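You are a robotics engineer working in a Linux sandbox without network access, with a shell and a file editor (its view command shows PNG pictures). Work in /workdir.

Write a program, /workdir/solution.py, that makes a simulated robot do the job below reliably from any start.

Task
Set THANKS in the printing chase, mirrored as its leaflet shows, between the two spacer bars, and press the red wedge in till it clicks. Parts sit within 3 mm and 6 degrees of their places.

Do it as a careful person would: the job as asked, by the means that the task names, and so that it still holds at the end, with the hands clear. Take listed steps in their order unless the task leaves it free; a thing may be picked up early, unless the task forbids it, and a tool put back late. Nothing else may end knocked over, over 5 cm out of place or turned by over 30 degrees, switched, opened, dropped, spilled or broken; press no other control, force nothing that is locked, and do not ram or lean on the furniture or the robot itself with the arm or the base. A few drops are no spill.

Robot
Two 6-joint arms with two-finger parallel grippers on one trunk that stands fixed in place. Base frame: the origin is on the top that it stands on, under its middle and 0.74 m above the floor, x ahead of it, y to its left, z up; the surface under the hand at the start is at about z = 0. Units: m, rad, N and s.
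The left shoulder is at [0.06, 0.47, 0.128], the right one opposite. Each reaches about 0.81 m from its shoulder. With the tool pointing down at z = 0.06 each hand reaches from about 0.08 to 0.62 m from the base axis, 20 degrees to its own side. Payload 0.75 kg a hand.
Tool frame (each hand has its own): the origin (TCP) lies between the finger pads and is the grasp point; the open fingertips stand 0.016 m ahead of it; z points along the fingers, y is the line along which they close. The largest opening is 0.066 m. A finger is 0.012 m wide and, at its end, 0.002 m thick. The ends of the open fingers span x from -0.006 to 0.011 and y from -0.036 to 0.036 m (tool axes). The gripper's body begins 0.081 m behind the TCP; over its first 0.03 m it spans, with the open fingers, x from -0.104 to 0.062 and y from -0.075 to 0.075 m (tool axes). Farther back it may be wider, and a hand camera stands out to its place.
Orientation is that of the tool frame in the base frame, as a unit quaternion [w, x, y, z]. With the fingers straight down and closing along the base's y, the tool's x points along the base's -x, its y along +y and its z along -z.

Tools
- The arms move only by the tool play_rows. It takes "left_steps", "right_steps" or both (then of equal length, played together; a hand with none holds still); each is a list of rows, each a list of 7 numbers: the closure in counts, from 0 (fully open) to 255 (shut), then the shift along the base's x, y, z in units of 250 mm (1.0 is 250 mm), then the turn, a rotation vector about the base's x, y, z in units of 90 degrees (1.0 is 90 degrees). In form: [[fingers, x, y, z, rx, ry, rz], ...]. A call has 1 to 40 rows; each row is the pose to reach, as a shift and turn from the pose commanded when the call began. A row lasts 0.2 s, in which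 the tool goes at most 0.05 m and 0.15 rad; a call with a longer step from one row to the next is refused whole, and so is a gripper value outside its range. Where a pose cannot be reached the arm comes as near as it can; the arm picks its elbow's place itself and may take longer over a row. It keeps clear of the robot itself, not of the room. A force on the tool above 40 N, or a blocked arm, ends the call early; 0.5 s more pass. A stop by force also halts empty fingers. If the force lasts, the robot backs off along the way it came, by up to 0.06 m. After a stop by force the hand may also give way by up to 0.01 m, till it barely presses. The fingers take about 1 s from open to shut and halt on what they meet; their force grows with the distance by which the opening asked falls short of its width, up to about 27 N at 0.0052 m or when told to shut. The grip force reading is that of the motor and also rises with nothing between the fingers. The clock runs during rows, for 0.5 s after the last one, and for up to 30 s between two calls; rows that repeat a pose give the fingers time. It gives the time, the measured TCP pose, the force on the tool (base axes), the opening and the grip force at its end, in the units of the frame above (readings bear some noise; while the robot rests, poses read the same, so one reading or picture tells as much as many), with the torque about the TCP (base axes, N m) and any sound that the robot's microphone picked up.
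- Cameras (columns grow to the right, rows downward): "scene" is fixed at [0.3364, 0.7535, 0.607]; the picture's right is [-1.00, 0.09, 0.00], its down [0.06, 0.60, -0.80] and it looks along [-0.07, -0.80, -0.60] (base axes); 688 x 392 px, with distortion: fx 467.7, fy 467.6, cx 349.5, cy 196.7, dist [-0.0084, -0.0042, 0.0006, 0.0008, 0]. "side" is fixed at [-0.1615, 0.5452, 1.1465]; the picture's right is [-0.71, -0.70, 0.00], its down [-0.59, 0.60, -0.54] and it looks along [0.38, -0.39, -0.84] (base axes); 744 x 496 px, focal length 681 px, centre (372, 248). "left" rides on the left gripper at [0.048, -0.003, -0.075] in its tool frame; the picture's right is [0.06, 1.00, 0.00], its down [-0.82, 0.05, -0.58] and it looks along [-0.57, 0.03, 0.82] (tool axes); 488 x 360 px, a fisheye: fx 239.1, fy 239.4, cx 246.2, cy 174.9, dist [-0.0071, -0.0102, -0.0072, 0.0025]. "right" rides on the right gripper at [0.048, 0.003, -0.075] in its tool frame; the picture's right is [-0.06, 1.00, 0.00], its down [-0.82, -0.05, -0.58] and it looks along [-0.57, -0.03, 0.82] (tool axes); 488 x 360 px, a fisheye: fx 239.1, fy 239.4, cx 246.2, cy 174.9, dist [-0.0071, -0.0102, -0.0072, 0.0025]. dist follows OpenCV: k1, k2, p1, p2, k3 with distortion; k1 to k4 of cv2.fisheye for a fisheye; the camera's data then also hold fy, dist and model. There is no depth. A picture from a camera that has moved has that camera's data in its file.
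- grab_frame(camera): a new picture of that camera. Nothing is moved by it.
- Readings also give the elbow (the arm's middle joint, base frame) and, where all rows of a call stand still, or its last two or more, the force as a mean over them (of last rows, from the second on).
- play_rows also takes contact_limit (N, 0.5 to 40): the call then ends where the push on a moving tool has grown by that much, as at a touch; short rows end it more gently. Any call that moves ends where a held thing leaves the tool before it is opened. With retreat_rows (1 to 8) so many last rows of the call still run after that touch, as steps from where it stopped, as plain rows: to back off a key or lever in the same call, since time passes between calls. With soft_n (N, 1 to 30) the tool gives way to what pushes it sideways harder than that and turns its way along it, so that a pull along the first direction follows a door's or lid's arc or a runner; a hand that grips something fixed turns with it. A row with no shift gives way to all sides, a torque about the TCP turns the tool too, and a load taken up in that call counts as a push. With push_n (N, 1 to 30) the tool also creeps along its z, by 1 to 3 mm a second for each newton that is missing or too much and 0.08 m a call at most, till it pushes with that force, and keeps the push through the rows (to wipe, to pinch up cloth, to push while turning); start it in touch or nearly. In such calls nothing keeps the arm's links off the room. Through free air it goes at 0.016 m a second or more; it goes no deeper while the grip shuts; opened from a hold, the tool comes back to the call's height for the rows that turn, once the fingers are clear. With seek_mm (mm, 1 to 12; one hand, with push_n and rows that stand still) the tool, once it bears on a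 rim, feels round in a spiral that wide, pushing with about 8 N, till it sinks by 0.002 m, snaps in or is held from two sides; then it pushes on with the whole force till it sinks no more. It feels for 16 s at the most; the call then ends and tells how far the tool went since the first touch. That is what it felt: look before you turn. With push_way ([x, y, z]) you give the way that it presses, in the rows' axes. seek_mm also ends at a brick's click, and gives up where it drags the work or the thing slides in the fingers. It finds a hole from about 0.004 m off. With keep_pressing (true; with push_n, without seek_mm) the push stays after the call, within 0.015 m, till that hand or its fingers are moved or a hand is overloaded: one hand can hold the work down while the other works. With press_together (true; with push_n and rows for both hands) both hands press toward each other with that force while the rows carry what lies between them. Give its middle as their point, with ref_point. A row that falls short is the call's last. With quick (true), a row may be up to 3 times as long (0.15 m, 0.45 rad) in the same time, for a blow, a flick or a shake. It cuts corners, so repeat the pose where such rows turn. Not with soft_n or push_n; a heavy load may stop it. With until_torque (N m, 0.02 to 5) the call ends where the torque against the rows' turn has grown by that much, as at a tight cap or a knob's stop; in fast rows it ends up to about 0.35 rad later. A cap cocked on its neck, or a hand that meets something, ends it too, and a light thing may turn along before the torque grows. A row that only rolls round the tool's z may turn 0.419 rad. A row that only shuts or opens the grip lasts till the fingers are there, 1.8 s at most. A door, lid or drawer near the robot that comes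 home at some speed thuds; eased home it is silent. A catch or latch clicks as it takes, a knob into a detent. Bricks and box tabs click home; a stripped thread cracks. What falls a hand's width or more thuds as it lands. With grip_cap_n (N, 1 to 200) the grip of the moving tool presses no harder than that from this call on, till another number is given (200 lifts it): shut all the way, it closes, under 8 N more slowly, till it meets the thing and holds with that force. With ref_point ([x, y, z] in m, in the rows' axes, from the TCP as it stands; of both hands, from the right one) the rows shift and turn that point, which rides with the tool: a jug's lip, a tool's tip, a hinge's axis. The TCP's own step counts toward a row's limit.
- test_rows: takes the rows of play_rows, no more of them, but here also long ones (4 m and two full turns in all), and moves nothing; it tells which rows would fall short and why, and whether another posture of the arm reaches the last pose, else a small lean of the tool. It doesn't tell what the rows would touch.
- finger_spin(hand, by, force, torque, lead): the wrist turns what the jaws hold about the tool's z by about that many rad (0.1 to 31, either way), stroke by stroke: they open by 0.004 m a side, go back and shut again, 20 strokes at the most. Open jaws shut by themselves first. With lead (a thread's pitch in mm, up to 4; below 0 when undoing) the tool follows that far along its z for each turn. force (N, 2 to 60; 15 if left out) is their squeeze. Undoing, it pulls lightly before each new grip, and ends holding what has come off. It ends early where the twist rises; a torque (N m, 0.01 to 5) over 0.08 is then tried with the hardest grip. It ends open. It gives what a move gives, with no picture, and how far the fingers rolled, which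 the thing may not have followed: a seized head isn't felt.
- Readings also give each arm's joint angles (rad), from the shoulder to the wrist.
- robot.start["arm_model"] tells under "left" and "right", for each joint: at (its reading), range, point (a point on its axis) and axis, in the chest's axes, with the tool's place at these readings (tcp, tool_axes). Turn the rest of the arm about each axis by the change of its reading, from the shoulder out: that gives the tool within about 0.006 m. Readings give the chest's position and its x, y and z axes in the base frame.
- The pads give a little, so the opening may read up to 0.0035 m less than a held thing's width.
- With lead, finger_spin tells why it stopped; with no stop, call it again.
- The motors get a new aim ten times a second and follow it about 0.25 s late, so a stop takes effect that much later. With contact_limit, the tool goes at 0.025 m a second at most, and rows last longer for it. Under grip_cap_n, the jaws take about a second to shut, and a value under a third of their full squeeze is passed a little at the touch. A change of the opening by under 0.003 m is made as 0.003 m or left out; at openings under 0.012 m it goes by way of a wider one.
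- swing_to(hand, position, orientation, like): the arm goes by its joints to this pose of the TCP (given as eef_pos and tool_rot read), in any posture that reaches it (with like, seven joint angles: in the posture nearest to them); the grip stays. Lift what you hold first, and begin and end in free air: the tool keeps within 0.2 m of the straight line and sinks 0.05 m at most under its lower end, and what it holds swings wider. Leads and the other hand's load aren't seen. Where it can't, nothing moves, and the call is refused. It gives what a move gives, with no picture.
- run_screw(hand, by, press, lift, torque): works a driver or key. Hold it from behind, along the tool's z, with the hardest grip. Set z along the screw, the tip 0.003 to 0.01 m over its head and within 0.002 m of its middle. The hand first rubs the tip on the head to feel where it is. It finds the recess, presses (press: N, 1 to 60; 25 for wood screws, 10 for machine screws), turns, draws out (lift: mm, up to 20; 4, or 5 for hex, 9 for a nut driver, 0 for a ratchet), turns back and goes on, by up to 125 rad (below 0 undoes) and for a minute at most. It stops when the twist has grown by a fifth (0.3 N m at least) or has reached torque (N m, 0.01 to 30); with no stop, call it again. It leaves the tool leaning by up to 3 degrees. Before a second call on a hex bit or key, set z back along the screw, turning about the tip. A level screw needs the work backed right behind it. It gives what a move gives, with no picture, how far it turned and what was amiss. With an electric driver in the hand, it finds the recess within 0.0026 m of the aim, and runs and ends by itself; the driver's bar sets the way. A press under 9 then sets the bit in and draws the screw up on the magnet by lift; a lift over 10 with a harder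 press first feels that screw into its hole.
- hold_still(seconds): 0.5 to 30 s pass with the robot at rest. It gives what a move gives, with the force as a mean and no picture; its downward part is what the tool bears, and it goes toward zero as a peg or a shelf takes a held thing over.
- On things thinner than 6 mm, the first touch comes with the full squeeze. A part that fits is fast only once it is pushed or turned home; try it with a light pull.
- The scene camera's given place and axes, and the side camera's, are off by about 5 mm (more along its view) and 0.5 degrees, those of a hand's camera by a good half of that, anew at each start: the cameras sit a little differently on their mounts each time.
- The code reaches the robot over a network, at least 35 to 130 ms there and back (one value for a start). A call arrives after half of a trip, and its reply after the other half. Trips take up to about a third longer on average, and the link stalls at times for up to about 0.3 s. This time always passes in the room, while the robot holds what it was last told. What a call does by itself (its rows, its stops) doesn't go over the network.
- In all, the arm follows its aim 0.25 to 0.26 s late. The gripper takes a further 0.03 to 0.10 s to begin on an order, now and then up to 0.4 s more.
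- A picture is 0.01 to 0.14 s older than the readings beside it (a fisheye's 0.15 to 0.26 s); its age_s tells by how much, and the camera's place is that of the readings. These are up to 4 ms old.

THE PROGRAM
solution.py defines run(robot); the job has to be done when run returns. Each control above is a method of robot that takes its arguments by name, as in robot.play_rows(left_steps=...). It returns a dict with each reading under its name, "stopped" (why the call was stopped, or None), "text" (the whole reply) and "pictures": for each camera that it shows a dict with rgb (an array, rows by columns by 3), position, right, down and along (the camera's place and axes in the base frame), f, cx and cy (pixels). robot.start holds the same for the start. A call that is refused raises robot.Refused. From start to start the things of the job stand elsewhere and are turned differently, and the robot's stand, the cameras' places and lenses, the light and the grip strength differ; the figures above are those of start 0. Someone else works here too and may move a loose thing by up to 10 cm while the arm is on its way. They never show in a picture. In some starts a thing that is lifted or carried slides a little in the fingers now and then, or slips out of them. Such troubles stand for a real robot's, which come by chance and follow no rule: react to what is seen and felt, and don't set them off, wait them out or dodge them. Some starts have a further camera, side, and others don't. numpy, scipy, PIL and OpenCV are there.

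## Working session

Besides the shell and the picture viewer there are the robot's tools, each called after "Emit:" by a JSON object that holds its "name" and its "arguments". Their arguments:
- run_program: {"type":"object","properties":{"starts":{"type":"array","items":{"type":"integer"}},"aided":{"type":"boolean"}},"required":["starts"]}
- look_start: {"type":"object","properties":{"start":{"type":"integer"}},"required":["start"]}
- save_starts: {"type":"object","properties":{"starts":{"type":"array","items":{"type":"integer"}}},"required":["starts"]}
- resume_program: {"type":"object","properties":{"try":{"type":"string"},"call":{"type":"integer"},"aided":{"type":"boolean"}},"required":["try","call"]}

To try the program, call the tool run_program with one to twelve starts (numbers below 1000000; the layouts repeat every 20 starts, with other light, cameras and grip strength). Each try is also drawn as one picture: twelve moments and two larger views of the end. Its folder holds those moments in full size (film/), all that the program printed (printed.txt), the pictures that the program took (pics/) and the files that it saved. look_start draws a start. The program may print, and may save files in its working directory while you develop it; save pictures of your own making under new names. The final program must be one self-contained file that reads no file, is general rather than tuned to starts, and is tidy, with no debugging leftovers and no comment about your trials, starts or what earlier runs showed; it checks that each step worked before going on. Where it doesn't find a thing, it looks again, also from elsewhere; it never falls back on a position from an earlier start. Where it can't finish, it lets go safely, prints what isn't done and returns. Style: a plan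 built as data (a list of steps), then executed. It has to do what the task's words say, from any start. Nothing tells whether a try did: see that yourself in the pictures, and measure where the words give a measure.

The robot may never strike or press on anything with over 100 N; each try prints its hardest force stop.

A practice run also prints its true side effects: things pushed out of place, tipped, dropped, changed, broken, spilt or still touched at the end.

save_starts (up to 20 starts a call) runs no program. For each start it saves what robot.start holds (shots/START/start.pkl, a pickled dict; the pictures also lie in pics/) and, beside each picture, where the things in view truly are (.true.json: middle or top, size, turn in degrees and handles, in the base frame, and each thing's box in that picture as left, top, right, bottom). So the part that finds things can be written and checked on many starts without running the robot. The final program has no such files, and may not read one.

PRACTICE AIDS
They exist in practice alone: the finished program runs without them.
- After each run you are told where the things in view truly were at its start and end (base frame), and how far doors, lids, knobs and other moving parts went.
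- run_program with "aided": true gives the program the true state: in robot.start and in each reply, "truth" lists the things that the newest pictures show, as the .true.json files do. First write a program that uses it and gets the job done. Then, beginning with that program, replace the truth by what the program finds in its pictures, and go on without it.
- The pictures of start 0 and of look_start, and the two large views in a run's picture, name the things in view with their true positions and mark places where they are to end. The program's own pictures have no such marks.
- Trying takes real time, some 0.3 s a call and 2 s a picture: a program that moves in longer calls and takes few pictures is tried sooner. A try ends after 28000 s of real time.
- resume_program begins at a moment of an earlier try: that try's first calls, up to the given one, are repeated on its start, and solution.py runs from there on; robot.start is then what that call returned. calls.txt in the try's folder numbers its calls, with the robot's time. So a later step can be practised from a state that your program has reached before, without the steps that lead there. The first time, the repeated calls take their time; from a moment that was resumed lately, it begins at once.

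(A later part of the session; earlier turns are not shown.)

```bash
cd /workdir; ls; ls runs; cat dev/build.sh; cat src/a_geom.py
```

```text
__pycache__
dev
pics
runs
shots
solution.py
src
start0
tmp
002_start8
003_start0
004_start10
004_start5
005_start10
006_start10
007_start10
007_start8
008_start19
009_start19
010_start19
#!/bin/bash
cd /workdir
if [ "$1" = final ]; then cat src/a_geom.py src/b_view.py src/c_arm.py src/d_job.py > solution.py; else cat src/a_geom.py src/b_view.py src/c_arm.py src/d_job.py src/z_debug.py > solution.py; fi
python -m py_compile solution.py && wc -l solution.py
"""Set THANKS, mirrored, in the printing chase between two bars and lock it with the wedge.

The hand cameras track edge models of the chase and the parts.  Every picture also
refines a model of each arm's own errors, so the arms are steered in true coordinates.
"""
import collections
import functools

import cv2
import numpy as np
from scipy.spatial.transform import Rotation

MM = 1e-3
DEG = np.pi / 180
inv = np.linalg.inv
norm = np.linalg.norm


# ---------------------------------------------------------------- geometry

def rot(vector):
    return cv2.Rodrigues(np.asarray(vector, float))[0]


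def rotvec(matrix):
    return Rotation.from_matrix(matrix[:3, :3]).as_rotvec()


def pose(place=(0, 0, 0), turn=np.eye(3)):
    G = np.eye(4)
    G[:3, :3], G[:3, 3] = turn, place
    return G


def flat(x=0., y=0., z=0., yaw=0.):
    return pose((x, y, z), rot((0, 0, yaw)))


def yaw_of(G):
    return np.arctan2(G[1, 0], G[0, 0])


def wrap(angle):
    return (angle + np.pi) % (2 * np.pi) - np.pi


def apply(G, points):
    return np.asarray(points) @ G[:3, :3].T + G[:3, 3]


def nudged(G, step):
    """G shifted by step[:3] and turned about its own origin by step[3:], in outer axes."""
    return pose(G[:3, 3] + step[:3], rot(step[3:]) @ G[:3, :3])


def gap(A, B):
    """The step that takes pose B to pose A."""
    return np.r_[A[:3, 3] - B[:3, 3], rotvec(A[:3, :3] @ B[:3, :3].T)]


def twists(point, axes=np.eye(3)):
    """Columns: the motions of shifting along the axes and of turning about them at point."""
    return np.block([[axes, np.cross(point, axes.T).T], [np.zeros((3, 3)), axes]])


# ---------------------------------------------------------------- shapes (sizes in mm)

COLOURS = {  # (upper faces, side faces)
    'bed': ((205, 205, 205), (110, 110, 110)),
    'frame': ((85, 98, 112), (25, 28, 32)),
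    'wood': ((215, 175, 120), (110, 80, 40)),
    'bar': ((175, 110, 75), (80, 40, 20)),
    'wedge': ((150, 35, 35), (150, 35, 35)),
    'handle': ((195, 55, 55), (130, 25, 25)),
}
TABLE_COLOUR, INK_COLOUR = (160, 165, 165), (85, 65, 75)
CUBE = np.array([(x, y, z) for x in (-1, 1) for y in (-1, 1) for z in (-1, 1)])
FLOOR = 3 * MM  # loose parts stand between the table's top and a tray's floor
STROKE, CAP, BLOCK_TOP, GLYPH_TOP = 5.8, 17.2, 21., 23.


def line(x0, y0, x1, y1):
    return np.linspace((x0, y0), (x1, y1), int(np.hypot(x1 - x0, y1 - y0) / 2) + 2)


def arc(x, y, radius, start, end):
    a = np.linspace(start, end, int(abs(end - start) / 15)) * DEG
    return np.c_[x + radius * np.cos(a), y + radius * np.sin(a)]


GLYPHS = {  # block width and the strokes' middle lines, as they show on the block
    'T': (24.8, [line(-10.2, 14.3, 10.2, 14.3), line(0, 14, 0, -18)]),
    'H': (31.2, [line(-10.8, -18, -10.8, 18), line(10.8, -18, 10.8, 18), line(-10, 0, 10, 0)]),
    'A': (27.9, [line(0, 19, 9.9, -19), line(0, 19, -9.9, -19), line(-6, -6.5, 6, -6.5)]),
    'N': (29.8, [line(-10, -18, -10, 18), line(10, -18, 10, 18), line(-11.2, -19, 11.2, 19)]),
    'K': (32.3, [line(11.4, -18, 11.4, 18), line(-13.3, 20, 10, -2.2), line(-12.8, -20, 2.7, 2.5)]),
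    'S': (23.7, [arc(0, 7.2, 7.05, 155, -92), arc(0, -7.2, 7.05, -25, -272)]),
    'R': (26.3, [line(8.3, -18, 8.3, 18), line(8, 14.3, -1, 14.3), arc(-.7, 6.7, 7.6, 88, 272),
                 line(8, -.9, -1, -.9), line(-8.9, -19, -.5, -2)]),
    'E': (22.0, [line(6.1, -18, 6.1, 18), line(6, 14.3, -9, 14.3), line(6, -14.3, -9, -14.3),
                 line(6, 0, -5.8, 0)]),
}


class Shape:
    """Boxes (x0, x1, y0, y1, z0, z1, colour), raised strokes, and points along their edges."""

    def __init__(self, boxes, strokes=(), spacing=2.5):
        ends = np.array([box[:6] for box in boxes], float).reshape(-1, 3, 2) * MM
        self.middles, self.halves = ends.mean(2), (ends[..., 1] - ends[..., 0]) / 2
        self.colours = np.array([COLOURS[box[6]] for box in boxes], float)
        self.low, self.high = ends[..., 0].min(0), ends[..., 1].max(0)
        self.corners = (self.low + self.high) / 2 + (self.high - self.low) / 2 * CUBE
        points, ways, outs = [], [], []
        for middle, half in zip(self.middles, self.halves):
            for axis in range(3):
                n = int(2 * half[axis] / MM / spacing + .3)
                for side in ((1, 1), (1, -1), (-1, 1), (-1, -1)):
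                    unit = np.c_[(np.arange(n) + .5) / max(n, 1) * 2 - 1, np.tile(side, (n, 1))]
                    points.append(middle + np.roll(unit, axis, 1) * half)
                    ways.append(np.tile(np.eye(3)[axis], (n, 1)))
                    outs.append(np.zeros((n, 3)))
        self.ink = np.zeros((500, 500), np.uint8)  # ten pixels to the millimetre
        sides = []
        for path in strokes:
            way = np.gradient(path, axis=0)
            out = (way / norm(way, axis=1)[:, None])[:, ::-1] * (1, -1)
            pair = [(path + s * out * STROKE / 2, s * out) for s in (1, -1)]
            outline = np.vstack([pair[0][0], pair[1][0][::-1]])
            cv2.fillPoly(self.ink, [np.round(outline * 10 + 250).astype(np.int32)], 1)
            sides += [(edge[1:-1], out[1:-1]) for edge, out in pair]
        self.ink[np.abs(np.arange(500) - 250) > CAP * 10] = 0
        for edge, out in sides:
            keep = ~self.inked(edge + .5 * out) & ~self.inked(edge + 1.5 * out) & self.inked(edge - out)
            edge, out, zero = edge[keep], out[keep], np.zeros(keep.sum())
            points.append(np.c_[edge, zero + GLYPH_TOP] * MM)
            ways.append(np.c_[-out[:, 1], out[:, 0], zero])
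            outs.append(np.c_[out, zero])
        self.points, self.ways, self.outs = np.vstack(points), np.vstack(ways), np.vstack(outs)

    def inked(self, xy):
        at = np.clip(np.round(xy * 10 + 250).astype(int), 0, 499)
        return self.ink[at[..., 1], at[..., 0]] > 0


BED, RIM = 12., 20.                                   # heights of the chase's bed and frame
FAR, NEAR, NOTCH, SIDE = 45.4, -32.2, -44.5, 86.2     # its inner walls
CHASE = Shape([(-66.3, 66.3, -107.5, 107.5, 0, BED, 'bed'),
               (FAR, 59.1, -100, 100, BED, RIM, 'frame'),
               (-58.4, FAR, SIDE, 100, BED, RIM, 'frame'),
               (-58.4, FAR, -100, -SIDE, BED, RIM, 'frame'),
               (-58.4, NEAR, 30.8, SIDE, BED, RIM, 'frame'),
               (-58.4, NEAR, -SIDE, -30.8, BED, RIM, 'frame'),
               (-58.4, NOTCH, -30.8, 30.8, BED, RIM, 'frame')], spacing=3.5)
BAR = Shape([(-84.5, 84.5, -7, 7, 0, 16, 'bar')])
WEDGE = Shape([(-30, 30, -10, 10, 0, 22, 'wedge'), (-22, 22, -7, 7, 18, 34, 'handle')], spacing=2)
LETTERS = {name: Shape([(-width / 2, width / 2, -20, 20, 0, BLOCK_TOP, 'wood')], strokes, 2)
           for name, (width, strokes) in GLYPHS.items()}

# A finger in the tool's axes, y counted outward from its pad: two edges, and its outline.
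FINGER_EDGES = np.array([[(-2.2, .35, 13.4), (-10.56, 2.63, -10)],
                         [(15.95, 17.73, -20), (9.21, 2.8, 14)]]) * MM
FINGER_OUTLINE = np.array([(-60, 7, -70), (-26, 6.5, -52), (-1.2, 0, 17), (8.8, 0, 17), (8.8, 2, 17),
                           (20, 26, -38), (25, 32, -40), (25, 90, -40), (0, 90, -75)]) * MM


def cast(bodies, origin, rays):
    """Depth and expected colour of what each ray meets among bodies, given as (shape, pose)."""
    depth, colour = np.full(len(rays), 9.), np.full((len(rays), 3), np.nan)
    for shape, G in bodies:
        to = apply(G, (shape.low + shape.high) / 2) - origin
        near = np.nonzero(to @ to - (rays @ to) ** 2 < (norm(shape.high - shape.low) * .55) ** 2)[0]
        local = rays[near] @ G[:3, :3]
        local[np.abs(local) < 1e-9] = 1e-9
        start, up = (origin - G[:3, 3]) @ G[:3, :3], np.abs(G[2, :3]).argmax()
        for middle, half, (top, side) in zip(shape.middles, shape.halves, shape.colours):
            mid, span = (middle - start) / local, half / np.abs(local)
            t = (mid - span).max(1)
            hit = (t < (mid + span).min(1)) & (t > 0) & (t < depth[near])
            depth[near[hit]] = t[hit]
            colour[near[hit]] = np.where(((mid - span)[hit].argmax(1) == up)[:, None], top, side)
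    return depth, colour


class Chain:
    """An arm's six joints, as its readings describe it."""
    JOINTS = [0, 1, 3, 4, 5, 6]

    def __init__(self, start, hand):
        model, chest = start['arm_model'][hand], np.array(start['chest position'])
        axes = np.array(start['chest axes']).T
        self.zero = np.array(model['at'])[self.JOINTS]
        self.range = np.array(model['range'])[self.JOINTS]
        self.points = np.array(model['point'])[self.JOINTS] @ axes.T + chest
        self.axes = np.array(model['axis'])[self.JOINTS] @ axes.T
        self.axes /= norm(self.axes, axis=1)[:, None]
        self.home = pose(axes @ model['tcp'] + chest, rot(rotvec(axes @ np.array(model['tool_axes']).T)))

    def forward(self, q):
        """The tool's pose, and each joint's place and axis."""
        G, points, axes = np.eye(4), [], []
        for point, axis, angle in zip(self.points, self.axes, q - self.zero):
            points.append(apply(G, point))
            axes.append(G[:3, :3] @ axis)
            R = rot(axis * angle)
            G = G @ pose(point - R @ point, R)
        return G @ self.home, np.array(points), np.array(axes)

    def solve(self, goal, q):
        """Joint angles near q that put the tool at goal, or None."""
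        for _ in range(40):
            G, points, axes = self.forward(q)
            error = gap(goal, G)
            if np.abs(error).max() < 1e-6:
                return q
            J = np.vstack([np.cross(axes, G[:3, 3] - points).T, axes.T])
            step = np.linalg.solve(J.T @ J + 1e-7 * np.eye(6), J.T @ error)
            q = q + step * min(1, .3 / np.abs(step).max())
        return None

    def load(self, q):
        """The torque of the arm's own weight on each joint."""
        G, points, axes = self.forward(q)
        masses = (((points[1] + points[2]) / 2, .8, 1), ((points[2] + points[4]) / 2, .7, 3),
                  (points[4] + .08 * G[:3, 2], .9, 5))
        return sum(9.81 * kg * (np.cross(at - points, (0, 0, -1)) * axes).sum(1) * (np.arange(6) <= last)
                   for at, kg, last in masses)


def read_pose(reading, hand):
    w, x, y, z = reading[hand + '_tool_rot']
    return pose(reading[hand + '_eef_pos'], Rotation.from_quat((x, y, z, w)).as_matrix())


def camera_pose(picture):
    return pose(picture['position'], rot(rotvec(np.array([picture['right'], picture['down'], picture['along']]).T)))
```

```bash
cd /workdir; cat src/b_view.py
```

```text
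# ---------------------------------------------------------------- pictures

class View:
    """One fisheye picture of a hand's camera, with the arm's joints and opening at the time."""

    def __init__(self, picture, hand, q, width, mount):
        self.hand, self.q, self.width = hand, q, width
        self.focus, self.centre = np.array([picture['f'], picture['fy']]), np.array([picture['cx'], picture['cy']])
        self.bend = np.r_[picture['dist'][::-1], 1]
        image = cv2.GaussianBlur(picture['rgb'].astype(np.float32), (0, 0), .6)
        hidden = np.ones(image.shape[:2], np.uint8)
        cv2.circle(hidden[1:-1, 1:-1], tuple(int(c) for c in self.centre), 252, 0, -1)
        ends = zip(FINGER_OUTLINE, np.roll(FINGER_OUTLINE, -1, 0))
        outline = np.vstack([np.linspace(a, b, 8) for a, b in ends]) + (0, width / 2, 0)
        for side in (1, -1):
            cv2.fillPoly(hidden, [np.round(self.project(mount, outline * (1, side, 1))).astype(np.int32)], 1)
        self.hidden = cv2.dilate(hidden, np.ones((5, 5), np.uint8))
        seen = image[self.hidden == 0]
        seen = seen[(seen.max(1) > 40) & (seen.max(1) < 250)]
        cast_colour = np.median(seen / seen.mean(1, keepdims=True), 0)
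        self.image = image / cast_colour

    def project(self, camera, points):
        v = (points - camera[:3, 3]) @ camera[:3, :3]
        radius = norm(v[..., :2], axis=-1, keepdims=True) + 1e-12
        angle = np.arctan2(radius, v[..., 2:])
        return self.centre + self.focus * v[..., :2] / radius * angle * np.polyval(self.bend, angle ** 2)

    def rays(self, camera, pixels):
        way = (pixels - self.centre) / self.focus
        angle = bent = norm(way, axis=-1, keepdims=True) + 1e-12
        for _ in range(6):
            angle = bent / np.polyval(self.bend, angle ** 2)
        return np.concatenate([np.sin(angle) * way / bent, np.cos(angle)], -1) @ camera[:3, :3].T

    def sample(self, pixels):
        """Colours at these pixels (an array of rows, columns, 2) and whether they are hidden."""
        pixels = pixels.astype(np.float32)
        return (cv2.remap(self.image, pixels, None, cv2.INTER_LINEAR, borderMode=cv2.BORDER_REPLICATE),
                cv2.remap(self.hidden, pixels, None, cv2.INTER_NEAREST, borderValue=1) > 0)

    def normals(self, camera, points, ways):
        pixels = self.project(camera, points)
        along = self.project(camera, points + 1e-4 * ways) - pixels
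        length = norm(along, axis=1, keepdims=True) + 1e-12
        return pixels, along[:, ::-1] * (1, -1) / length, length[:, 0]

    def edges(self, pixels, normals, change, reach, masked=True):
        """Search along each normal for the given change of colour: where it is, and a weight."""
        t = np.arange(-reach - 1., reach + 2.)
        lines = pixels[:, None] + t[:, None] * normals[:, None]
        beside = 1.2 * normals[:, None, ::-1] * (1, -1)
        colours, hidden = self.sample(lines)
        colours = (colours + self.sample(lines + beside)[0] + self.sample(lines - beside)[0]) / 3
        slope = np.diff((colours * change[:, None]).sum(2) / norm(change, axis=1)[:, None])
        before, here, after = slope[:, :-2], slope[:, 1:-1], slope[:, 2:]
        peaks = (here >= before) & (here > after) & ~(masked & (hidden[:, 1:-2] | hidden[:, 2:-1]))
        t = t[1:-2] + .5
        merit = np.where(peaks, here, 0) * np.exp(-.5 * (t / (.8 * reach)) ** 2)
        at = np.arange(len(pixels)), merit.argmax(1)
        bend = np.minimum(before[at] - 2 * here[at] + after[at], -1e-6)
        shift = t[at[1]] + np.clip(.5 * (before[at] - after[at]) / bend, -.5, .5)
        weight = np.clip(here[at] / 12, 0, 1) * (here[at] > 3) * (merit[at] > 0)
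        return pixels + shift[:, None] * normals, weight

    def match(self, camera, shape, G, bodies, reach):
        """The visible edge points of a shape at pose G: (points, found pixels, normals, weights)."""
        eye, local = camera[:3, 3], shape.points.copy()
        raised = shape.outs.any(1)
        local[raised & ((shape.outs * (apply(inv(G), eye) - local)).sum(1) > 0), 2] = BLOCK_TOP * MM
        points = apply(G, local)
        pixels, normals, length = self.normals(camera, points, shape.ways @ G[:3, :3].T)
        use = ~self.sample(pixels[None])[1][0] & (length > .03)
        local, points, pixels, normals, raised = (a[use] for a in (local, points, pixels, normals, raised))
        across = pixels[:, None] + np.array([-2.5, -.15, .15, 2.5])[:, None] * normals[:, None]
        depth, colour = cast(bodies, eye, self.rays(camera, across.reshape(-1, 2)))
        depth, colour = depth.reshape(-1, 4)[:, 1:3] - norm(points - eye, axis=1)[:, None], colour.reshape(-1, 4, 3)
        # Beside a coloured part the ground may be light or dark: only its hue is relied on.
        own = np.nan_to_num(np.fmax(colour[:, 1], colour[:, 2]))
        ground = np.where(own[:, :1] - own[:, 2:] > 20, own.mean(1, keepdims=True), TABLE_COLOUR)
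        changes = np.diff(np.where(np.isnan(colour), ground[:, None], colour), axis=1)
        size, change = norm(changes, axis=2), changes[:, 1]
        good = (np.abs(depth).min(1) < MM) & (size[:, 1] > 40) & (size[:, 1] >= .99 * size.max(1))
        outward = self.project(camera, points + 1e-4 * shape.outs[use] @ G[:3, :3].T) - pixels
        ink_to_wood = np.sign((outward * normals).sum(1))[:, None] * np.subtract(COLOURS['wood'][0], INK_COLOUR)
        change = np.where(raised[:, None], ink_to_wood, change)
        good = np.where(raised, depth.min(1) > -MM, good)
        if good.sum() < 8:
            return None
        found, weight = self.edges(pixels[good], normals[good], change[good], reach)
        return local[good], found, normals[good], weight

    def match_fingers(self, mount, reach):
        """Like match, for the dark fingers before a lighter ground, in the tool's axes."""
        points = np.vstack([np.linspace(a, b, 20) for a, b in FINGER_EDGES]) + (0, self.width / 2, 0)
        ways = np.repeat(FINGER_EDGES[:, 1] - FINGER_EDGES[:, 0], 20, 0) * 30
        points, ways = np.vstack([points, points * (1, -1, 1)]), np.vstack([-ways, ways * (1, -1, 1)])
        pixels, normals, _ = self.normals(mount, points, ways)
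        found, weight = self.edges(pixels, normals, np.ones((len(points), 3)), reach, masked=False)
        inside = self.sample((found - 3 * normals)[None])[0][0].mean(1)
        return points, found, normals, weight * (inside < np.percentile(inside, 25) * 2 + 15)

    def search(self, camera, shape, height, tint, yaws, count=1, cell=1.5 * MM):
        """The best places of a shape whose top is at this height, as (score, level pose)."""
        eye = camera[:3, 3]
        span = min(1.3 * (eye[2] - height), .24)
        steps = np.arange(-span, span, cell)
        middle = eye[:2] + camera[:2, 2] * (eye[2] - height) * .5
        xy = np.stack(np.meshgrid(steps, steps, indexing='ij'), -1) + middle
        colours, hidden = self.sample(self.project(camera, np.dstack([xy, np.full(xy.shape[:2], height)])))
        plan = colours @ np.float32(tint)
        plan = np.where(hidden, 0, plan - np.median(plan[~hidden])).astype(np.float32)
        best, best_yaw = np.zeros(plan.shape), np.zeros(plan.shape)
        for yaw in yaws:
            stencil, area = stencil_of(shape, tint, yaw, cell)
            mean, square, product = (cv2.filter2D(a, -1, b, borderType=cv2.BORDER_CONSTANT)
                                     for a, b in ((plan, area), (plan * plan, area), (plan, stencil)))
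            score = product / np.sqrt(np.maximum(square - mean * mean, 0) + 7 ** 2)
            best_yaw[score > best] = yaw
            best = np.maximum(best, score)
        hits = []
        for _ in range(count):
            at = np.unravel_index(best.argmax(), best.shape)
            G = flat(*xy[at], height - shape.high[2], best_yaw[at])
            hits.append((best[at], G))
            around = np.abs((xy - xy[at]) @ G[:2, :2]) < shape.high[:2] * 1.5 + 3 * MM
            best[around.all(2)] = 0
        return hits

    def silhouette(self, camera, shape, G):
        mask = np.zeros_like(self.hidden)
        for middle, half in zip(shape.middles, shape.halves):
            pixels = np.round(self.project(camera, apply(G, middle + half * CUBE))).astype(np.int32)
            cv2.fillConvexPoly(mask, cv2.convexHull(pixels), 1)
        return mask & ~self.hidden & 1

    def patches(self, low, high, chroma):
        """Masks of the largest patches whose hue (0 red, 0.5 ochre) lies between low and high."""
        red, green, blue = self.image.transpose(2, 0, 1)
        hue = (green - blue) / np.maximum(red - blue, 1)
        mask = (red - blue > chroma) & (red - blue > .3 * red) & (hue > low) & (hue < high) & (self.hidden == 0)
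        mask = cv2.morphologyEx(np.uint8(mask), cv2.MORPH_OPEN, np.ones((3, 3), np.uint8))
        _, labels, stats, _ = cv2.connectedComponentsWithStats(mask)
        return [np.uint8(labels == k + 1) for k in np.argsort(-stats[1:, 4])[:6] if stats[k + 1, 4] > 120]

    def cover(self, camera, shape, lie, patch):
        """The overlap and pose with which a shape, lying so on the table, best covers a patch."""
        def ground(mask):
            ray = self.rays(camera, np.mean(np.nonzero(mask)[::-1], 1))
            return (camera[:3, 3] + ray * (height - camera[2, 3]) / min(ray[2], -.1))[:2]

        height, best = FLOOR + apply(lie, shape.corners)[:, 2].mean(), (0, None)
        middle = ground(patch)
        for yaw in np.arange(0, 360, 10) * DEG:
            place = middle
            for _ in range(2):
                G = flat(*place, FLOOR, yaw) @ lie
                mask = self.silhouette(camera, shape, G)
                if mask.any():
                    place = place + middle - ground(mask)
            best = max(best, ((mask & patch).sum() / (mask | patch).sum(), G), key=lambda hit: hit[0])
        return best


@functools.cache
def stencil_of(shape, tint, yaw, cell):
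    """How a shape looks from above, scaled for a correlation, and the area that counts."""
    n = int((norm(shape.high[:2]) + 5 * MM) / cell)
    steps = np.arange(-n, n + 1) * cell
    xy = np.stack(np.meshgrid(steps, steps, indexing='ij'), -1) @ rot((0, 0, yaw))[:2, :2]
    rays = np.c_[xy.reshape(-1, 2), np.full(xy[..., 0].size, -5.)]
    colour = cast([(shape, pose())], np.array([0, 0, 5.]), rays / norm(rays, axis=1)[:, None])[1]
    colour = np.where(np.isnan(colour), TABLE_COLOUR, colour).reshape(*xy.shape[:2], 3)
    colour[shape.inked(xy / MM)] = INK_COLOUR
    look = cv2.GaussianBlur(colour @ tint, (0, 0), .6)
    area = (np.abs(xy) < shape.high[:2] + 4 * MM).all(2) * 1.
    area /= area.sum()
    look -= (look * area).sum()
    return np.float32(look * area / np.sqrt((look * look * area).sum())), np.float32(area)


# ---------------------------------------------------------------- what is known of the world

class Part:
    """A thing, what it is on ('table', 'chase' or a hand; None if unknown) and its pose there."""

    def __init__(self, name, shape, on=None):
        self.name, self.shape, self.on, self.local = name, shape, on, pose()


class World:
    """A Kalman filter over the arms' errors and the chase's place, and the parts' poses.

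    Each arm has six joint offsets, six sags under load, six errors of its camera's mount
    and six small errors of the tool's pose that fade as the arm moves on.
    """
    FIRST = {'left': 0, 'right': 24}
    OFFSET, SAG, MOUNT, FADING = (np.arange(6) + 6 * k for k in range(4))
    PLACE = np.arange(48, 51)
    FADING_SPREAD = np.repeat([.8 * MM, .25 * DEG], 3)
    ARM_SPREAD = np.r_[np.array([1.2, 1.8, 2, 2, 2.2, 3.5]) * DEG, 1e-4, .003, .004, .01, .01, 1e-4,
                       2.8 * MM, 1.6 * MM, 3.6 * MM, [.003] * 3, FADING_SPREAD]

    def __init__(self, start):
        self.chains = {hand: Chain(start, hand) for hand in self.FIRST}
        self.mounts, self.last_q = {}, {hand: np.zeros(6) for hand in self.FIRST}
        for hand in self.FIRST:
            self.mounts[hand] = inv(self.chains[hand].home) @ camera_pose(start['pictures'][hand])
        self.x = np.zeros(51)
        self.P = np.diag(np.r_[self.ARM_SPREAD, self.ARM_SPREAD, .3, .3, .5] ** 2)
        self.chase = Part('chase', CHASE)
        self.parts = ([Part(name, shape) for name, shape in LETTERS.items()]
                      + [Part('bar', BAR), Part('bar', BAR), Part('wedge', WEDGE)])

    def mount(self, hand, x=None):
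        return nudged(self.mounts[hand], (self.x if x is None else x)[self.FIRST[hand] + self.MOUNT])

    def frame(self, on, q=None, x=None):
        """The true pose of the table, the chase or a hand at joints q, and its motion with the state."""
        x, J = self.x if x is None else x, np.zeros((6, len(self.x)))
        if on == 'table':
            return pose(), J
        if on == 'chase':
            G = flat(*x[self.PLACE[:2]], 0, x[self.PLACE[2]])
            J[:, self.PLACE] = twists(G[:3, 3])[:, [0, 1, 5]]
            return G, J
        first, load = self.FIRST[on], self.chains[on].load(q)
        G, points, axes = self.chains[on].forward(q + x[first + self.OFFSET] + x[first + self.SAG] * load)
        J[:, first + self.OFFSET] = np.vstack([np.cross(points, axes).T, axes.T])
        J[:, first + self.SAG] = J[:, first + self.OFFSET] * load
        J[:, first + self.FADING] = twists(G[:3, 3])
        return nudged(G, x[first + self.FADING]), J

    def joints_for(self, hand, goal, q):
        """The joint readings at which the tool is truly at goal, or None."""
        first, chain = self.FIRST[hand], self.chains[hand]
        true = chain.solve(nudged(goal, -self.x[first + self.FADING]), q + self.x[first + self.OFFSET])
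        if true is None:
            return None
        q = true - self.x[first + self.OFFSET]
        for _ in range(2):
            q = true - self.x[first + self.OFFSET] - self.x[first + self.SAG] * chain.load(q)
        return q

    def where(self, part, q=None):
        return self.frame(part.on, q)[0] @ part.local

    def camera(self, view, x=None):
        G, J = self.frame(view.hand, view.q, x)
        C = G @ self.mount(view.hand, x)
        J[:, self.FIRST[view.hand] + self.MOUNT] = twists(C[:3, 3], G[:3, :3])
        return C, J

    def advance(self, view):
        """Let the fading errors and the chase's place grow less certain before a new picture."""
        keep = .97 * np.exp(-norm(view.q - self.last_q[view.hand]) / .8)
        self.last_q[view.hand] = view.q
        at = self.FIRST[view.hand] + self.FADING
        self.x[at] *= keep
        self.P[at] *= keep
        self.P[:, at] *= keep
        self.P[at, at] += (1 - keep ** 2) * self.FADING_SPREAD ** 2
        self.unsettle_chase(.2 * MM)

    def unsettle_chase(self, distance):
        self.P[self.PLACE, self.PLACE] += (distance * np.array([1, 1, 8])) ** 2

    def fit(self, view, spreads, reaches=(8, 5, 3, 3), seed=None, fingers=False):
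        """Fit the state, and the parts given with their spreads, to a picture; nothing is kept yet.

        seed is a pose of the chase to start from, where the state's own would be too far off.
        """
        parts, n = list(spreads), len(self.x)
        prior = np.zeros((n + 6 * len(parts),) * 2)
        prior[:n, :n] = inv(self.P)
        prior[n:, n:] = np.diag(np.concatenate([[]] + [spreads[part] for part in parts]) ** -2.)
        known = [p for p in self.parts + [self.chase] if p.on in ('table', 'chase', view.hand)]
        others = [p for p in known if p not in spreads]
        z, matches, errors = np.zeros(len(prior)), {}, {}

        def moved():
            return {p: p.local @ pose(own[:3], rot(own[3:])) for p, own in zip(parts, z[n:].reshape(-1, 6))}

        if seed is not None and self.chase in spreads:
            z[self.PLACE] = np.r_[seed[:2, 3], yaw_of(seed)] - self.x[self.PLACE]
            reaches = (0, *reaches)
        for reach in reaches:
            for step in range(3):
                x = self.x + z[:n]
                C, J_camera = self.camera(view, x)
                frames = {on: self.frame(on, view.q, x) for on in ('table', 'chase', view.hand)}
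                poses = {p: frames[p.on][0] @ G for p, G in moved().items()}
                if step == 0 and reach == 0:
                    pixels, normals, _ = view.normals(C, apply(seed, CHASE.points), CHASE.ways @ seed[:3, :3].T)
                    matches = {self.chase: (CHASE.points, pixels, normals, np.full(len(pixels), .01))}
                elif step == 0:
                    bodies = ([(p.shape, G) for p, G in poses.items()]
                              + [(p.shape, frames[p.on][0] @ p.local) for p in others])
                    matches = {p: view.match(C, p.shape, G, bodies, reach) for p, G in poses.items()}
                    matches[None] = view.match_fingers(self.mount(view.hand, x), reach) if fingers else None
                    matches = {p: found for p, found in matches.items() if found}
                H, b = prior.copy(), prior @ z
                for part, (local, found, normals, weight) in matches.items():
                    G, J_frame = frames[part.on if part else view.hand]
                    points = apply(poses.get(part, G), local)
                    pixels = view.project(C, points)
                    errors[part] = ((pixels - found) * normals).sum(1)
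                    slope = np.array([((view.project(C, points + e) - pixels) * normals).sum(1)
                                      for e in 1e-6 * np.eye(3)]).T / 1e-6
                    slope = np.c_[slope, np.cross(points, slope)]
                    motion = np.zeros((6, len(z)))
                    motion[:, :n] = J_frame - J_camera
                    if part:
                        motion[:, n + 6 * parts.index(part) + np.arange(6)] = twists(poses[part][:3, 3], poses[part][:3, :3])
                    scale = max(.5, reach / 3 / (1 + step)) if reach else 1e3
                    slope_w = slope.T * (weight / (1 + (errors[part] / scale) ** 2))
                    H += motion.T @ (slope_w @ slope) @ motion
                    b += motion.T @ (slope_w @ errors[part])
                z -= np.linalg.solve(H, b)
        quality = {p: ((np.abs(errors[p]) < 1) & (found[3] > 0)).mean() for p, found in matches.items()}
        return Fit(self.x + z[:n], inv(H)[:n, :n], moved(), quality, matches)

    def observe(self, view, spreads, **options):
        """Fit and keep what the picture confirms; gives the parts confirmed and those refuted."""
        spreads, refuted = dict(spreads), []
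        while True:
            fit = self.fit(view, spreads, **options)
            poor = [p for p in spreads if fit.quality.get(p, 1) < GOOD_FIT]
            if not poor:
                break
            refuted.append(min(poor, key=fit.quality.get))
            del spreads[refuted[-1]]
        self.x, self.P = fit.x, fit.P
        for part, G in fit.poses.items():
            part.local = G
        return [p for p in spreads if p in fit.quality], refuted


GOOD_FIT = .6  # share of a part's edge points that must lie on edges in the picture
Fit = collections.namedtuple('Fit', 'x P poses quality matches')
```

```bash
cd /workdir; cat src/c_arm.py; cat src/z_debug.py; cat dev/show.sh dev/off.py
```

```text
# ---------------------------------------------------------------- moving an arm

class Setback(Exception):
    """A step did not go as meant; it can be tried afresh."""


DOWN = pose(turn=np.diag([-1., 1, -1]))   # the tool pointing down, closing along y
TIP = np.array([3.6, 0, 16]) * MM         # the middle of the fingertips, in the tool's axes
OPEN = 66 * MM


def pointing(x, y, z, yaw, lean=0.):
    """The tool's pose with its fingertips at x, y, z."""
    return flat(x, y, z, yaw) @ DOWN @ pose(turn=rot((0, lean, 0))) @ pose(-TIP)


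def shifted(G, x=0., y=0., z=0.):
    return pose((x, y, z)) @ G


class Arm:
    """Steers a hand to true poses, allowing for the joints' friction and sag."""
    PLAY = np.array([3.5, 10, 5.3, 2.5, 2.5, 5]) * 1e-3   # how far a joint trails its aim, rad
    DROOP = np.array([0, 2.7, 2.4, 0, 0, 0]) * 1e-3       # rad per N m of the arm's weight

    def __init__(self, robot, world, hand):
        self.robot, self.world, self.hand, self.chain = robot, world, hand, world.chains[hand]
        self.closure, self.slack, self.held = 0, np.zeros(6), None
        self.read(robot.start)

    def read(self, reply):
        angles = np.array(reply[self.hand + '_joint angles'])[Chain.JOINTS]
        q = self.chain.solve(read_pose(reply, self.hand), angles)
        self.q = angles if q is None else q
        self.width, self.reply = reply[self.hand + '_width'], reply

    @property
    def tool(self):
        return self.world.frame(self.hand, self.q)[0]

    def look(self):
        picture = self.robot.grab_frame(camera=self.hand)['pictures'][self.hand]
        q = self.chain.solve(camera_pose(picture) @ inv(self.world.mounts[self.hand]), self.q)
        self.q = self.q if q is None else q
        view = View(picture, self.hand, self.q, self.width, self.world.mount(self.hand))
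        self.world.advance(view)
        return view

    def joints(self, goal, margin=.1):
        """Joint angles for goal that keep this margin from their limits, or None."""
        seed = self.chain.zero.copy()
        axis = self.chain.axes[5]
        seed[5] += np.sign(axis[2]) * wrap(yaw_of(goal[:, 1:]) - yaw_of(self.chain.home[:, 1:]))
        q = self.world.joints_for(self.hand, goal, seed)
        if q is None:
            return None
        q[5] = wrap(q[5])
        low, high = self.chain.range.T
        elbow_bent = q[2] > .5 + margin
        return q if elbow_bent and (q > low + margin).all() and (q < high - margin).all() else None

    def send(self, rows, **options):
        reply = self.robot.play_rows(**{self.hand + '_steps': [[float(v) for v in row] for row in rows]}, **options)
        self.read(reply)
        return reply

    def follow(self, path):
        """Play joint poses as rows, each aimed ahead by the joints' play."""
        def aim(q, slack):
            return self.chain.forward(q - self.DROOP * self.chain.load(q) + slack)[0]

        origin, anchor, aims = aim(self.q, self.slack), self.q, []
        for q in path:
            moving = np.abs(q - anchor) > 3e-4
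            self.slack = np.where(moving, self.PLAY * np.sign(q - anchor), self.slack)
            anchor = np.where(moving, q, anchor)
            if not aims:
                aims.append(aim(self.q, self.slack))
            aims.append(aim(q, self.slack))
        units = np.repeat([.25, np.pi / 2], 3)
        reply = self.send([[self.closure, *gap(G, origin) / units] for G in aims + aims[-1:]])
        if reply['stopped']:
            self.slack = np.zeros(6)
            raise Setback(f'the {self.hand} arm was stopped: {reply["stopped"]}')

    def move(self, goal, pace=25 * MM):
        """Go to goal in a straight line, easing in and out."""
        end = self.joints(goal, margin=0)
        if end is None:
            raise Setback(f'a place is out of the {self.hand} arm\'s reach')
        start, q, path = self.q, self.q, []
        origin = self.tool[:3, 3]
        n = int(max(norm(goal[:3, 3] - origin) / pace, norm(end - start) / .08)) + 1
        for t in (1 - np.cos(np.pi * np.arange(1, n + 1) / n)) / 2:
            between = start + t * (end - start)
            turn = self.world.frame(self.hand, between)[0][:3, :3]
            q = self.world.joints_for(self.hand, pose(origin + t * (goal[:3, 3] - origin), turn), between)
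            path.append(between if q is None else q)
        for leg in np.array_split(np.array(path), n // 26 + 1):
            self.follow(leg)

    def miss(self, goal):
        """How far the fingertips, and things a little beside them, are from goal."""
        error = gap(goal, self.tool)
        return max(norm(error[:2]), .6 * abs(error[2]), norm(error[3:]) * (.1 if self.held else .05))

    def settle(self, goal, within=.4 * MM, tries=5, pace=25 * MM):
        for _ in range(tries):
            if self.miss(goal) < within:
                return
            self.move(goal, pace)

    def grip(self, width):
        self.closure = int(np.clip(round(255 * (1 - width / OPEN)), 0, 255))
        return self.send([[self.closure, 0, 0, 0, 0, 0, 0]] * 2)

    def lowest(self, G):
        """The height of the fingertips or of what they hold, with the tool at G."""
        points = TIP[None] if not self.held else np.vstack([TIP, apply(self.held.local, self.held.shape.corners)])
        return apply(G, points)[:, 2].min()

    def rise(self, height):
        if self.lowest(self.tool) < height - 3 * MM:
            self.move(shifted(self.tool, z=height - self.lowest(self.tool)), 8 * MM)

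    def travel(self, goal, height=50 * MM):
        """Go to goal over everything on the table, turning well away from the leaflet."""
        self.rise(height)
        above = shifted(goal, z=max(0, height - self.lowest(goal)))
        end = self.joints(above, margin=0)
        if end is not None and abs(end[5] - self.q[5]) > 1:
            half = self.world.frame(self.hand, (self.q + end) / 2)[0]
            half[:3, 3] = (self.tool[:3, 3] + above[:3, 3]) / 2
            half[0, 3] = min(half[0, 3], .33)
            self.move(half)
        self.move(above)
        if above[2, 3] > goal[2, 3] + MM:
            self.move(goal, 8 * MM)

    def park(self):
        side = 1 if self.hand == 'left' else -1
        spot = pointing(.25, .34 * side, .17, -side * np.pi / 2)
        if norm(self.tool[:2, 3] - spot[:2, 3]) > 20 * MM:
            self.travel(spot, .09)




# ======== debug harness
import pickle, traceback, time, os
np.set_printoptions(precision=2, suppress=True, linewidth=200)
_LOG = open('dbg.txt', 'w'); _CALLS = []; _VIEWS = []; _S = dict(n=0, truth=None)
def _p(*a): print(*a, file=_LOG, flush=True)
def _fmt(G): return '(%.1f %.1f %.1f y%.1f t%.1f)' % (*G[:3, 3] * 1e3, yaw_of(G) / DEG, np.arccos(min(1, abs(G[2, 2]))) / DEG)
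def _wrap(cls, name, show):
    f = getattr(cls, name)
    def g(self, *a, **k):
        _p('>', name, show(self, *a, **k)); return f(self, *a, **k)
    setattr(cls, name, g); return f, g
_follow = Arm.follow
def _follow2(self, path):
    q0, s0 = self.q, self.slack
    try: _follow(self, path)
    finally:
        _CALLS.append(dict(h=self.hand, q0=q0, s0=s0, path=np.array(path), q1=self.q, s1=self.slack, held=bool(self.held)))
        e = gap(self.tool, self.world.frame(self.hand, path[-1])[0])
        _p('   c%d mv' % _S['n'], self.hand[0], len(path), _fmt(self.tool), 'err', e[:3] * 1e3, (e[3:] / DEG), 'F', np.array(self.reply[self.hand + '_force']), 'w %.1f' % (self.width * 1e3))
Arm.follow = _follow2
_send = Arm.send
def _send2(self, rows, **o):
    r = _send(self, rows, **o); _S['n'] += 1
    ex = {k: v for k, v in r.items() if not (k.startswith(('left_', 'right_', 'chest')) or 'allow a turn' in k or k in ('stopped', 'text', 'time_s', 'truth', 'pictures'))}
    if ex or r['stopped']: _p('   !!', r['stopped'], ex)
    if not np.any(np.array(rows)[:, 1:]): _p('   c%d still' % _S['n'], self.closure, o, 'w %.1f' % (self.width * 1e3), r[self.hand + '_finger_force'], _fmt(self.tool), np.array(r[self.hand + '_force']))
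    return r
Arm.send = _send2
_vinit = View.__init__
def _vinit2(self, picture, hand, q, width, mount):
    _vinit(self, picture, hand, q, width, mount); _S['n'] += 1; self.no = len(_VIEWS)
    _VIEWS.append(dict(pic=picture, hand=hand, q=q, width=width, call=_S['n'], truth=_S['truth']))
View.__init__ = _vinit2
_fit = World.fit
def _fit2(self, view, spreads, **k):
    _VIEWS[view.no].setdefault('fits', []).append(dict(x=self.x.copy(), P=self.P.copy(), k=k, parts=[(p.name, p.on, p.local.copy(), spreads.get(p)) for p in self.parts + [self.chase]]))
    f = _fit(self, view, spreads, **k); out = []
    for p, q in f.quality.items():
        out.append('%s %.2f/%d' % (p.name if p else 'fing', q, len(f.matches[p][0])) + (' ' + (_fmt(f.poses[p]) if p is not self.chase else str(f.x[48:] * [1e3, 1e3, 1 / DEG])) if p else ''))
        if p and p.on == view.hand: out[-1] += ' =' + _fmt(inv(self.frame('chase', None, f.x)[0]) @ self.frame(p.on, view.q, f.x)[0] @ f.poses[p])
    _p('   c%d v%d' % (_S['n'], view.no), ' | '.join(out))
    im = cv2.resize(view.image[:, :, ::-1].clip(0, 255).astype(np.uint8), None, fx=2, fy=2, interpolation=cv2.INTER_CUBIC); C = self.camera(view, f.x)[0]
    for p, (loc, found, n, w) in f.matches.items():
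        G = self.frame(p.on, view.q, f.x)[0] @ f.poses[p] if p else self.frame(view.hand, view.q, f.x)[0]
        uv = view.project(C, apply(G, loc)); r = ((uv - found) * n).sum(1)
        for u, rr, ww in zip(uv, r, w): cv2.circle(im, tuple(np.round((u + .5) * 2 - .5).astype(int).tolist()), 1, (0, 255, 0) if abs(rr) < 1 and ww > 0 else (255, 0, 255), -1)
    cv2.imwrite('v%03d.jpg' % view.no, im)
    return f
World.fit = _fit2
for _n, _s in dict(pick=lambda s, p, g: (p.name, _fmt(s.world.where(p)), g.arm.hand, _fmt(g.local), g.opening, g.direct, round(g.cost, 1)), stage=lambda s, a: '', place=lambda s, a, *r, **k: (a.held.name, a.hand),
                   release=lambda s, a, *r, **k: _fmt(inv(s.world.where(s.chase)) @ a.tool @ a.held.local), locate=lambda s, n, *r, **k: n).items():
    _wrap(Job, _n, _s)
_run = run
class _Robot:
    def __init__(s, r): s.r = r; s.start = r.start; s.Refused = r.Refused
    def __getattr__(s, n):
        def f(**k):
            r = getattr(s.r, n)(**k)
            if r.get('truth'):
                _S['truth'] = r['truth']
                ch = [t for t in r['truth'] if 'chase' in t['name']]
                if ch: _p('      truth', ' '.join('%s(%d %d %d y%d t%d)' % (t['name'].replace('letter ', '')[:3], *np.round((np.array(t['centre']) - ch[0]['centre']) * 1e3 + [0, 0, 10]), t['yaw'], t['tilt']) for t in r['truth']
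                                        if any(w in t['name'] for w in ('letter', 'bar', 'wedge')) and abs(t['centre'][0] - ch[0]['centre'][0]) < .07 and abs(t['centre'][1] - ch[0]['centre'][1]) < .1), 'chase', ch[0]['centre'], ch[0]['yaw'])
            return r
        return f
def run(robot):
    try: _run(_Robot(robot))
    except Exception: traceback.print_exc(file=_LOG); print(traceback.format_exc()[-600:])
    finally:
        _LOG.flush(); pickle.dump(dict(calls=_CALLS, views=_VIEWS, start={k: v for k, v in robot.start.items()}), open('log.pkl', 'wb'))
#!/bin/bash
# show.sh RUN FROM TO : debug log without repeated truth lines
awk '/truth/{if($0==last)next; last=$0} {print}' /workdir/runs/$1/dbg.txt | sed -n "${2:-1},${3:-200}p" | sed -e 's/  */ /g' -e 's/\[ /[/g' | cut -c1-${4:-260}
import sys,pickle,time
exec(open('/workdir/src/a_geom.py').read()+open('/workdir/src/b_view.py').read())
np.set_printoptions(precision=3,suppress=True,linewidth=170)
def mkview(W,e):
    h=e['cam']; r=e['read']; q=W.chains[h].solve(read_pose(r,h),np.array(r[h+'_joint angles'])[Chain.JOINTS])
    return View(e['pic'],h,q,r[h+'_width'],W.mount(h))
def drawfit(W,view,f,sc=2):
    im=cv2.resize(view.image[:,:,::-1].clip(0,255).astype(np.uint8),None,fx=sc,fy=sc,interpolation=cv2.INTER_CUBIC); C=W.camera(view,f.x)[0]
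    for p,(loc,found,n,w) in f.matches.items():
        G=W.frame(p.on,view.q,f.x)[0]@f.poses[p] if p else W.frame(view.hand,view.q,f.x)[0]
        uv=view.project(C,apply(G,loc)); r=((uv-found)*n).sum(1)
        for u,rr,ww in zip(uv,r,w): cv2.circle(im,tuple(np.round((u+.5)*sc-.5).astype(int).tolist()),1,(0,255,0) if abs(rr)<1 and ww>0 else (0,0,255),-1)
    return im
def mont(ims,n=2,name='/workdir/tmp/a.png'):
    ims=list(ims)
    while len(ims)%n: ims.append(ims[0]*0)
    cv2.imwrite(name,np.vstack([np.hstack(ims[i:i+n]) for i in range(0,len(ims),n)]))
```

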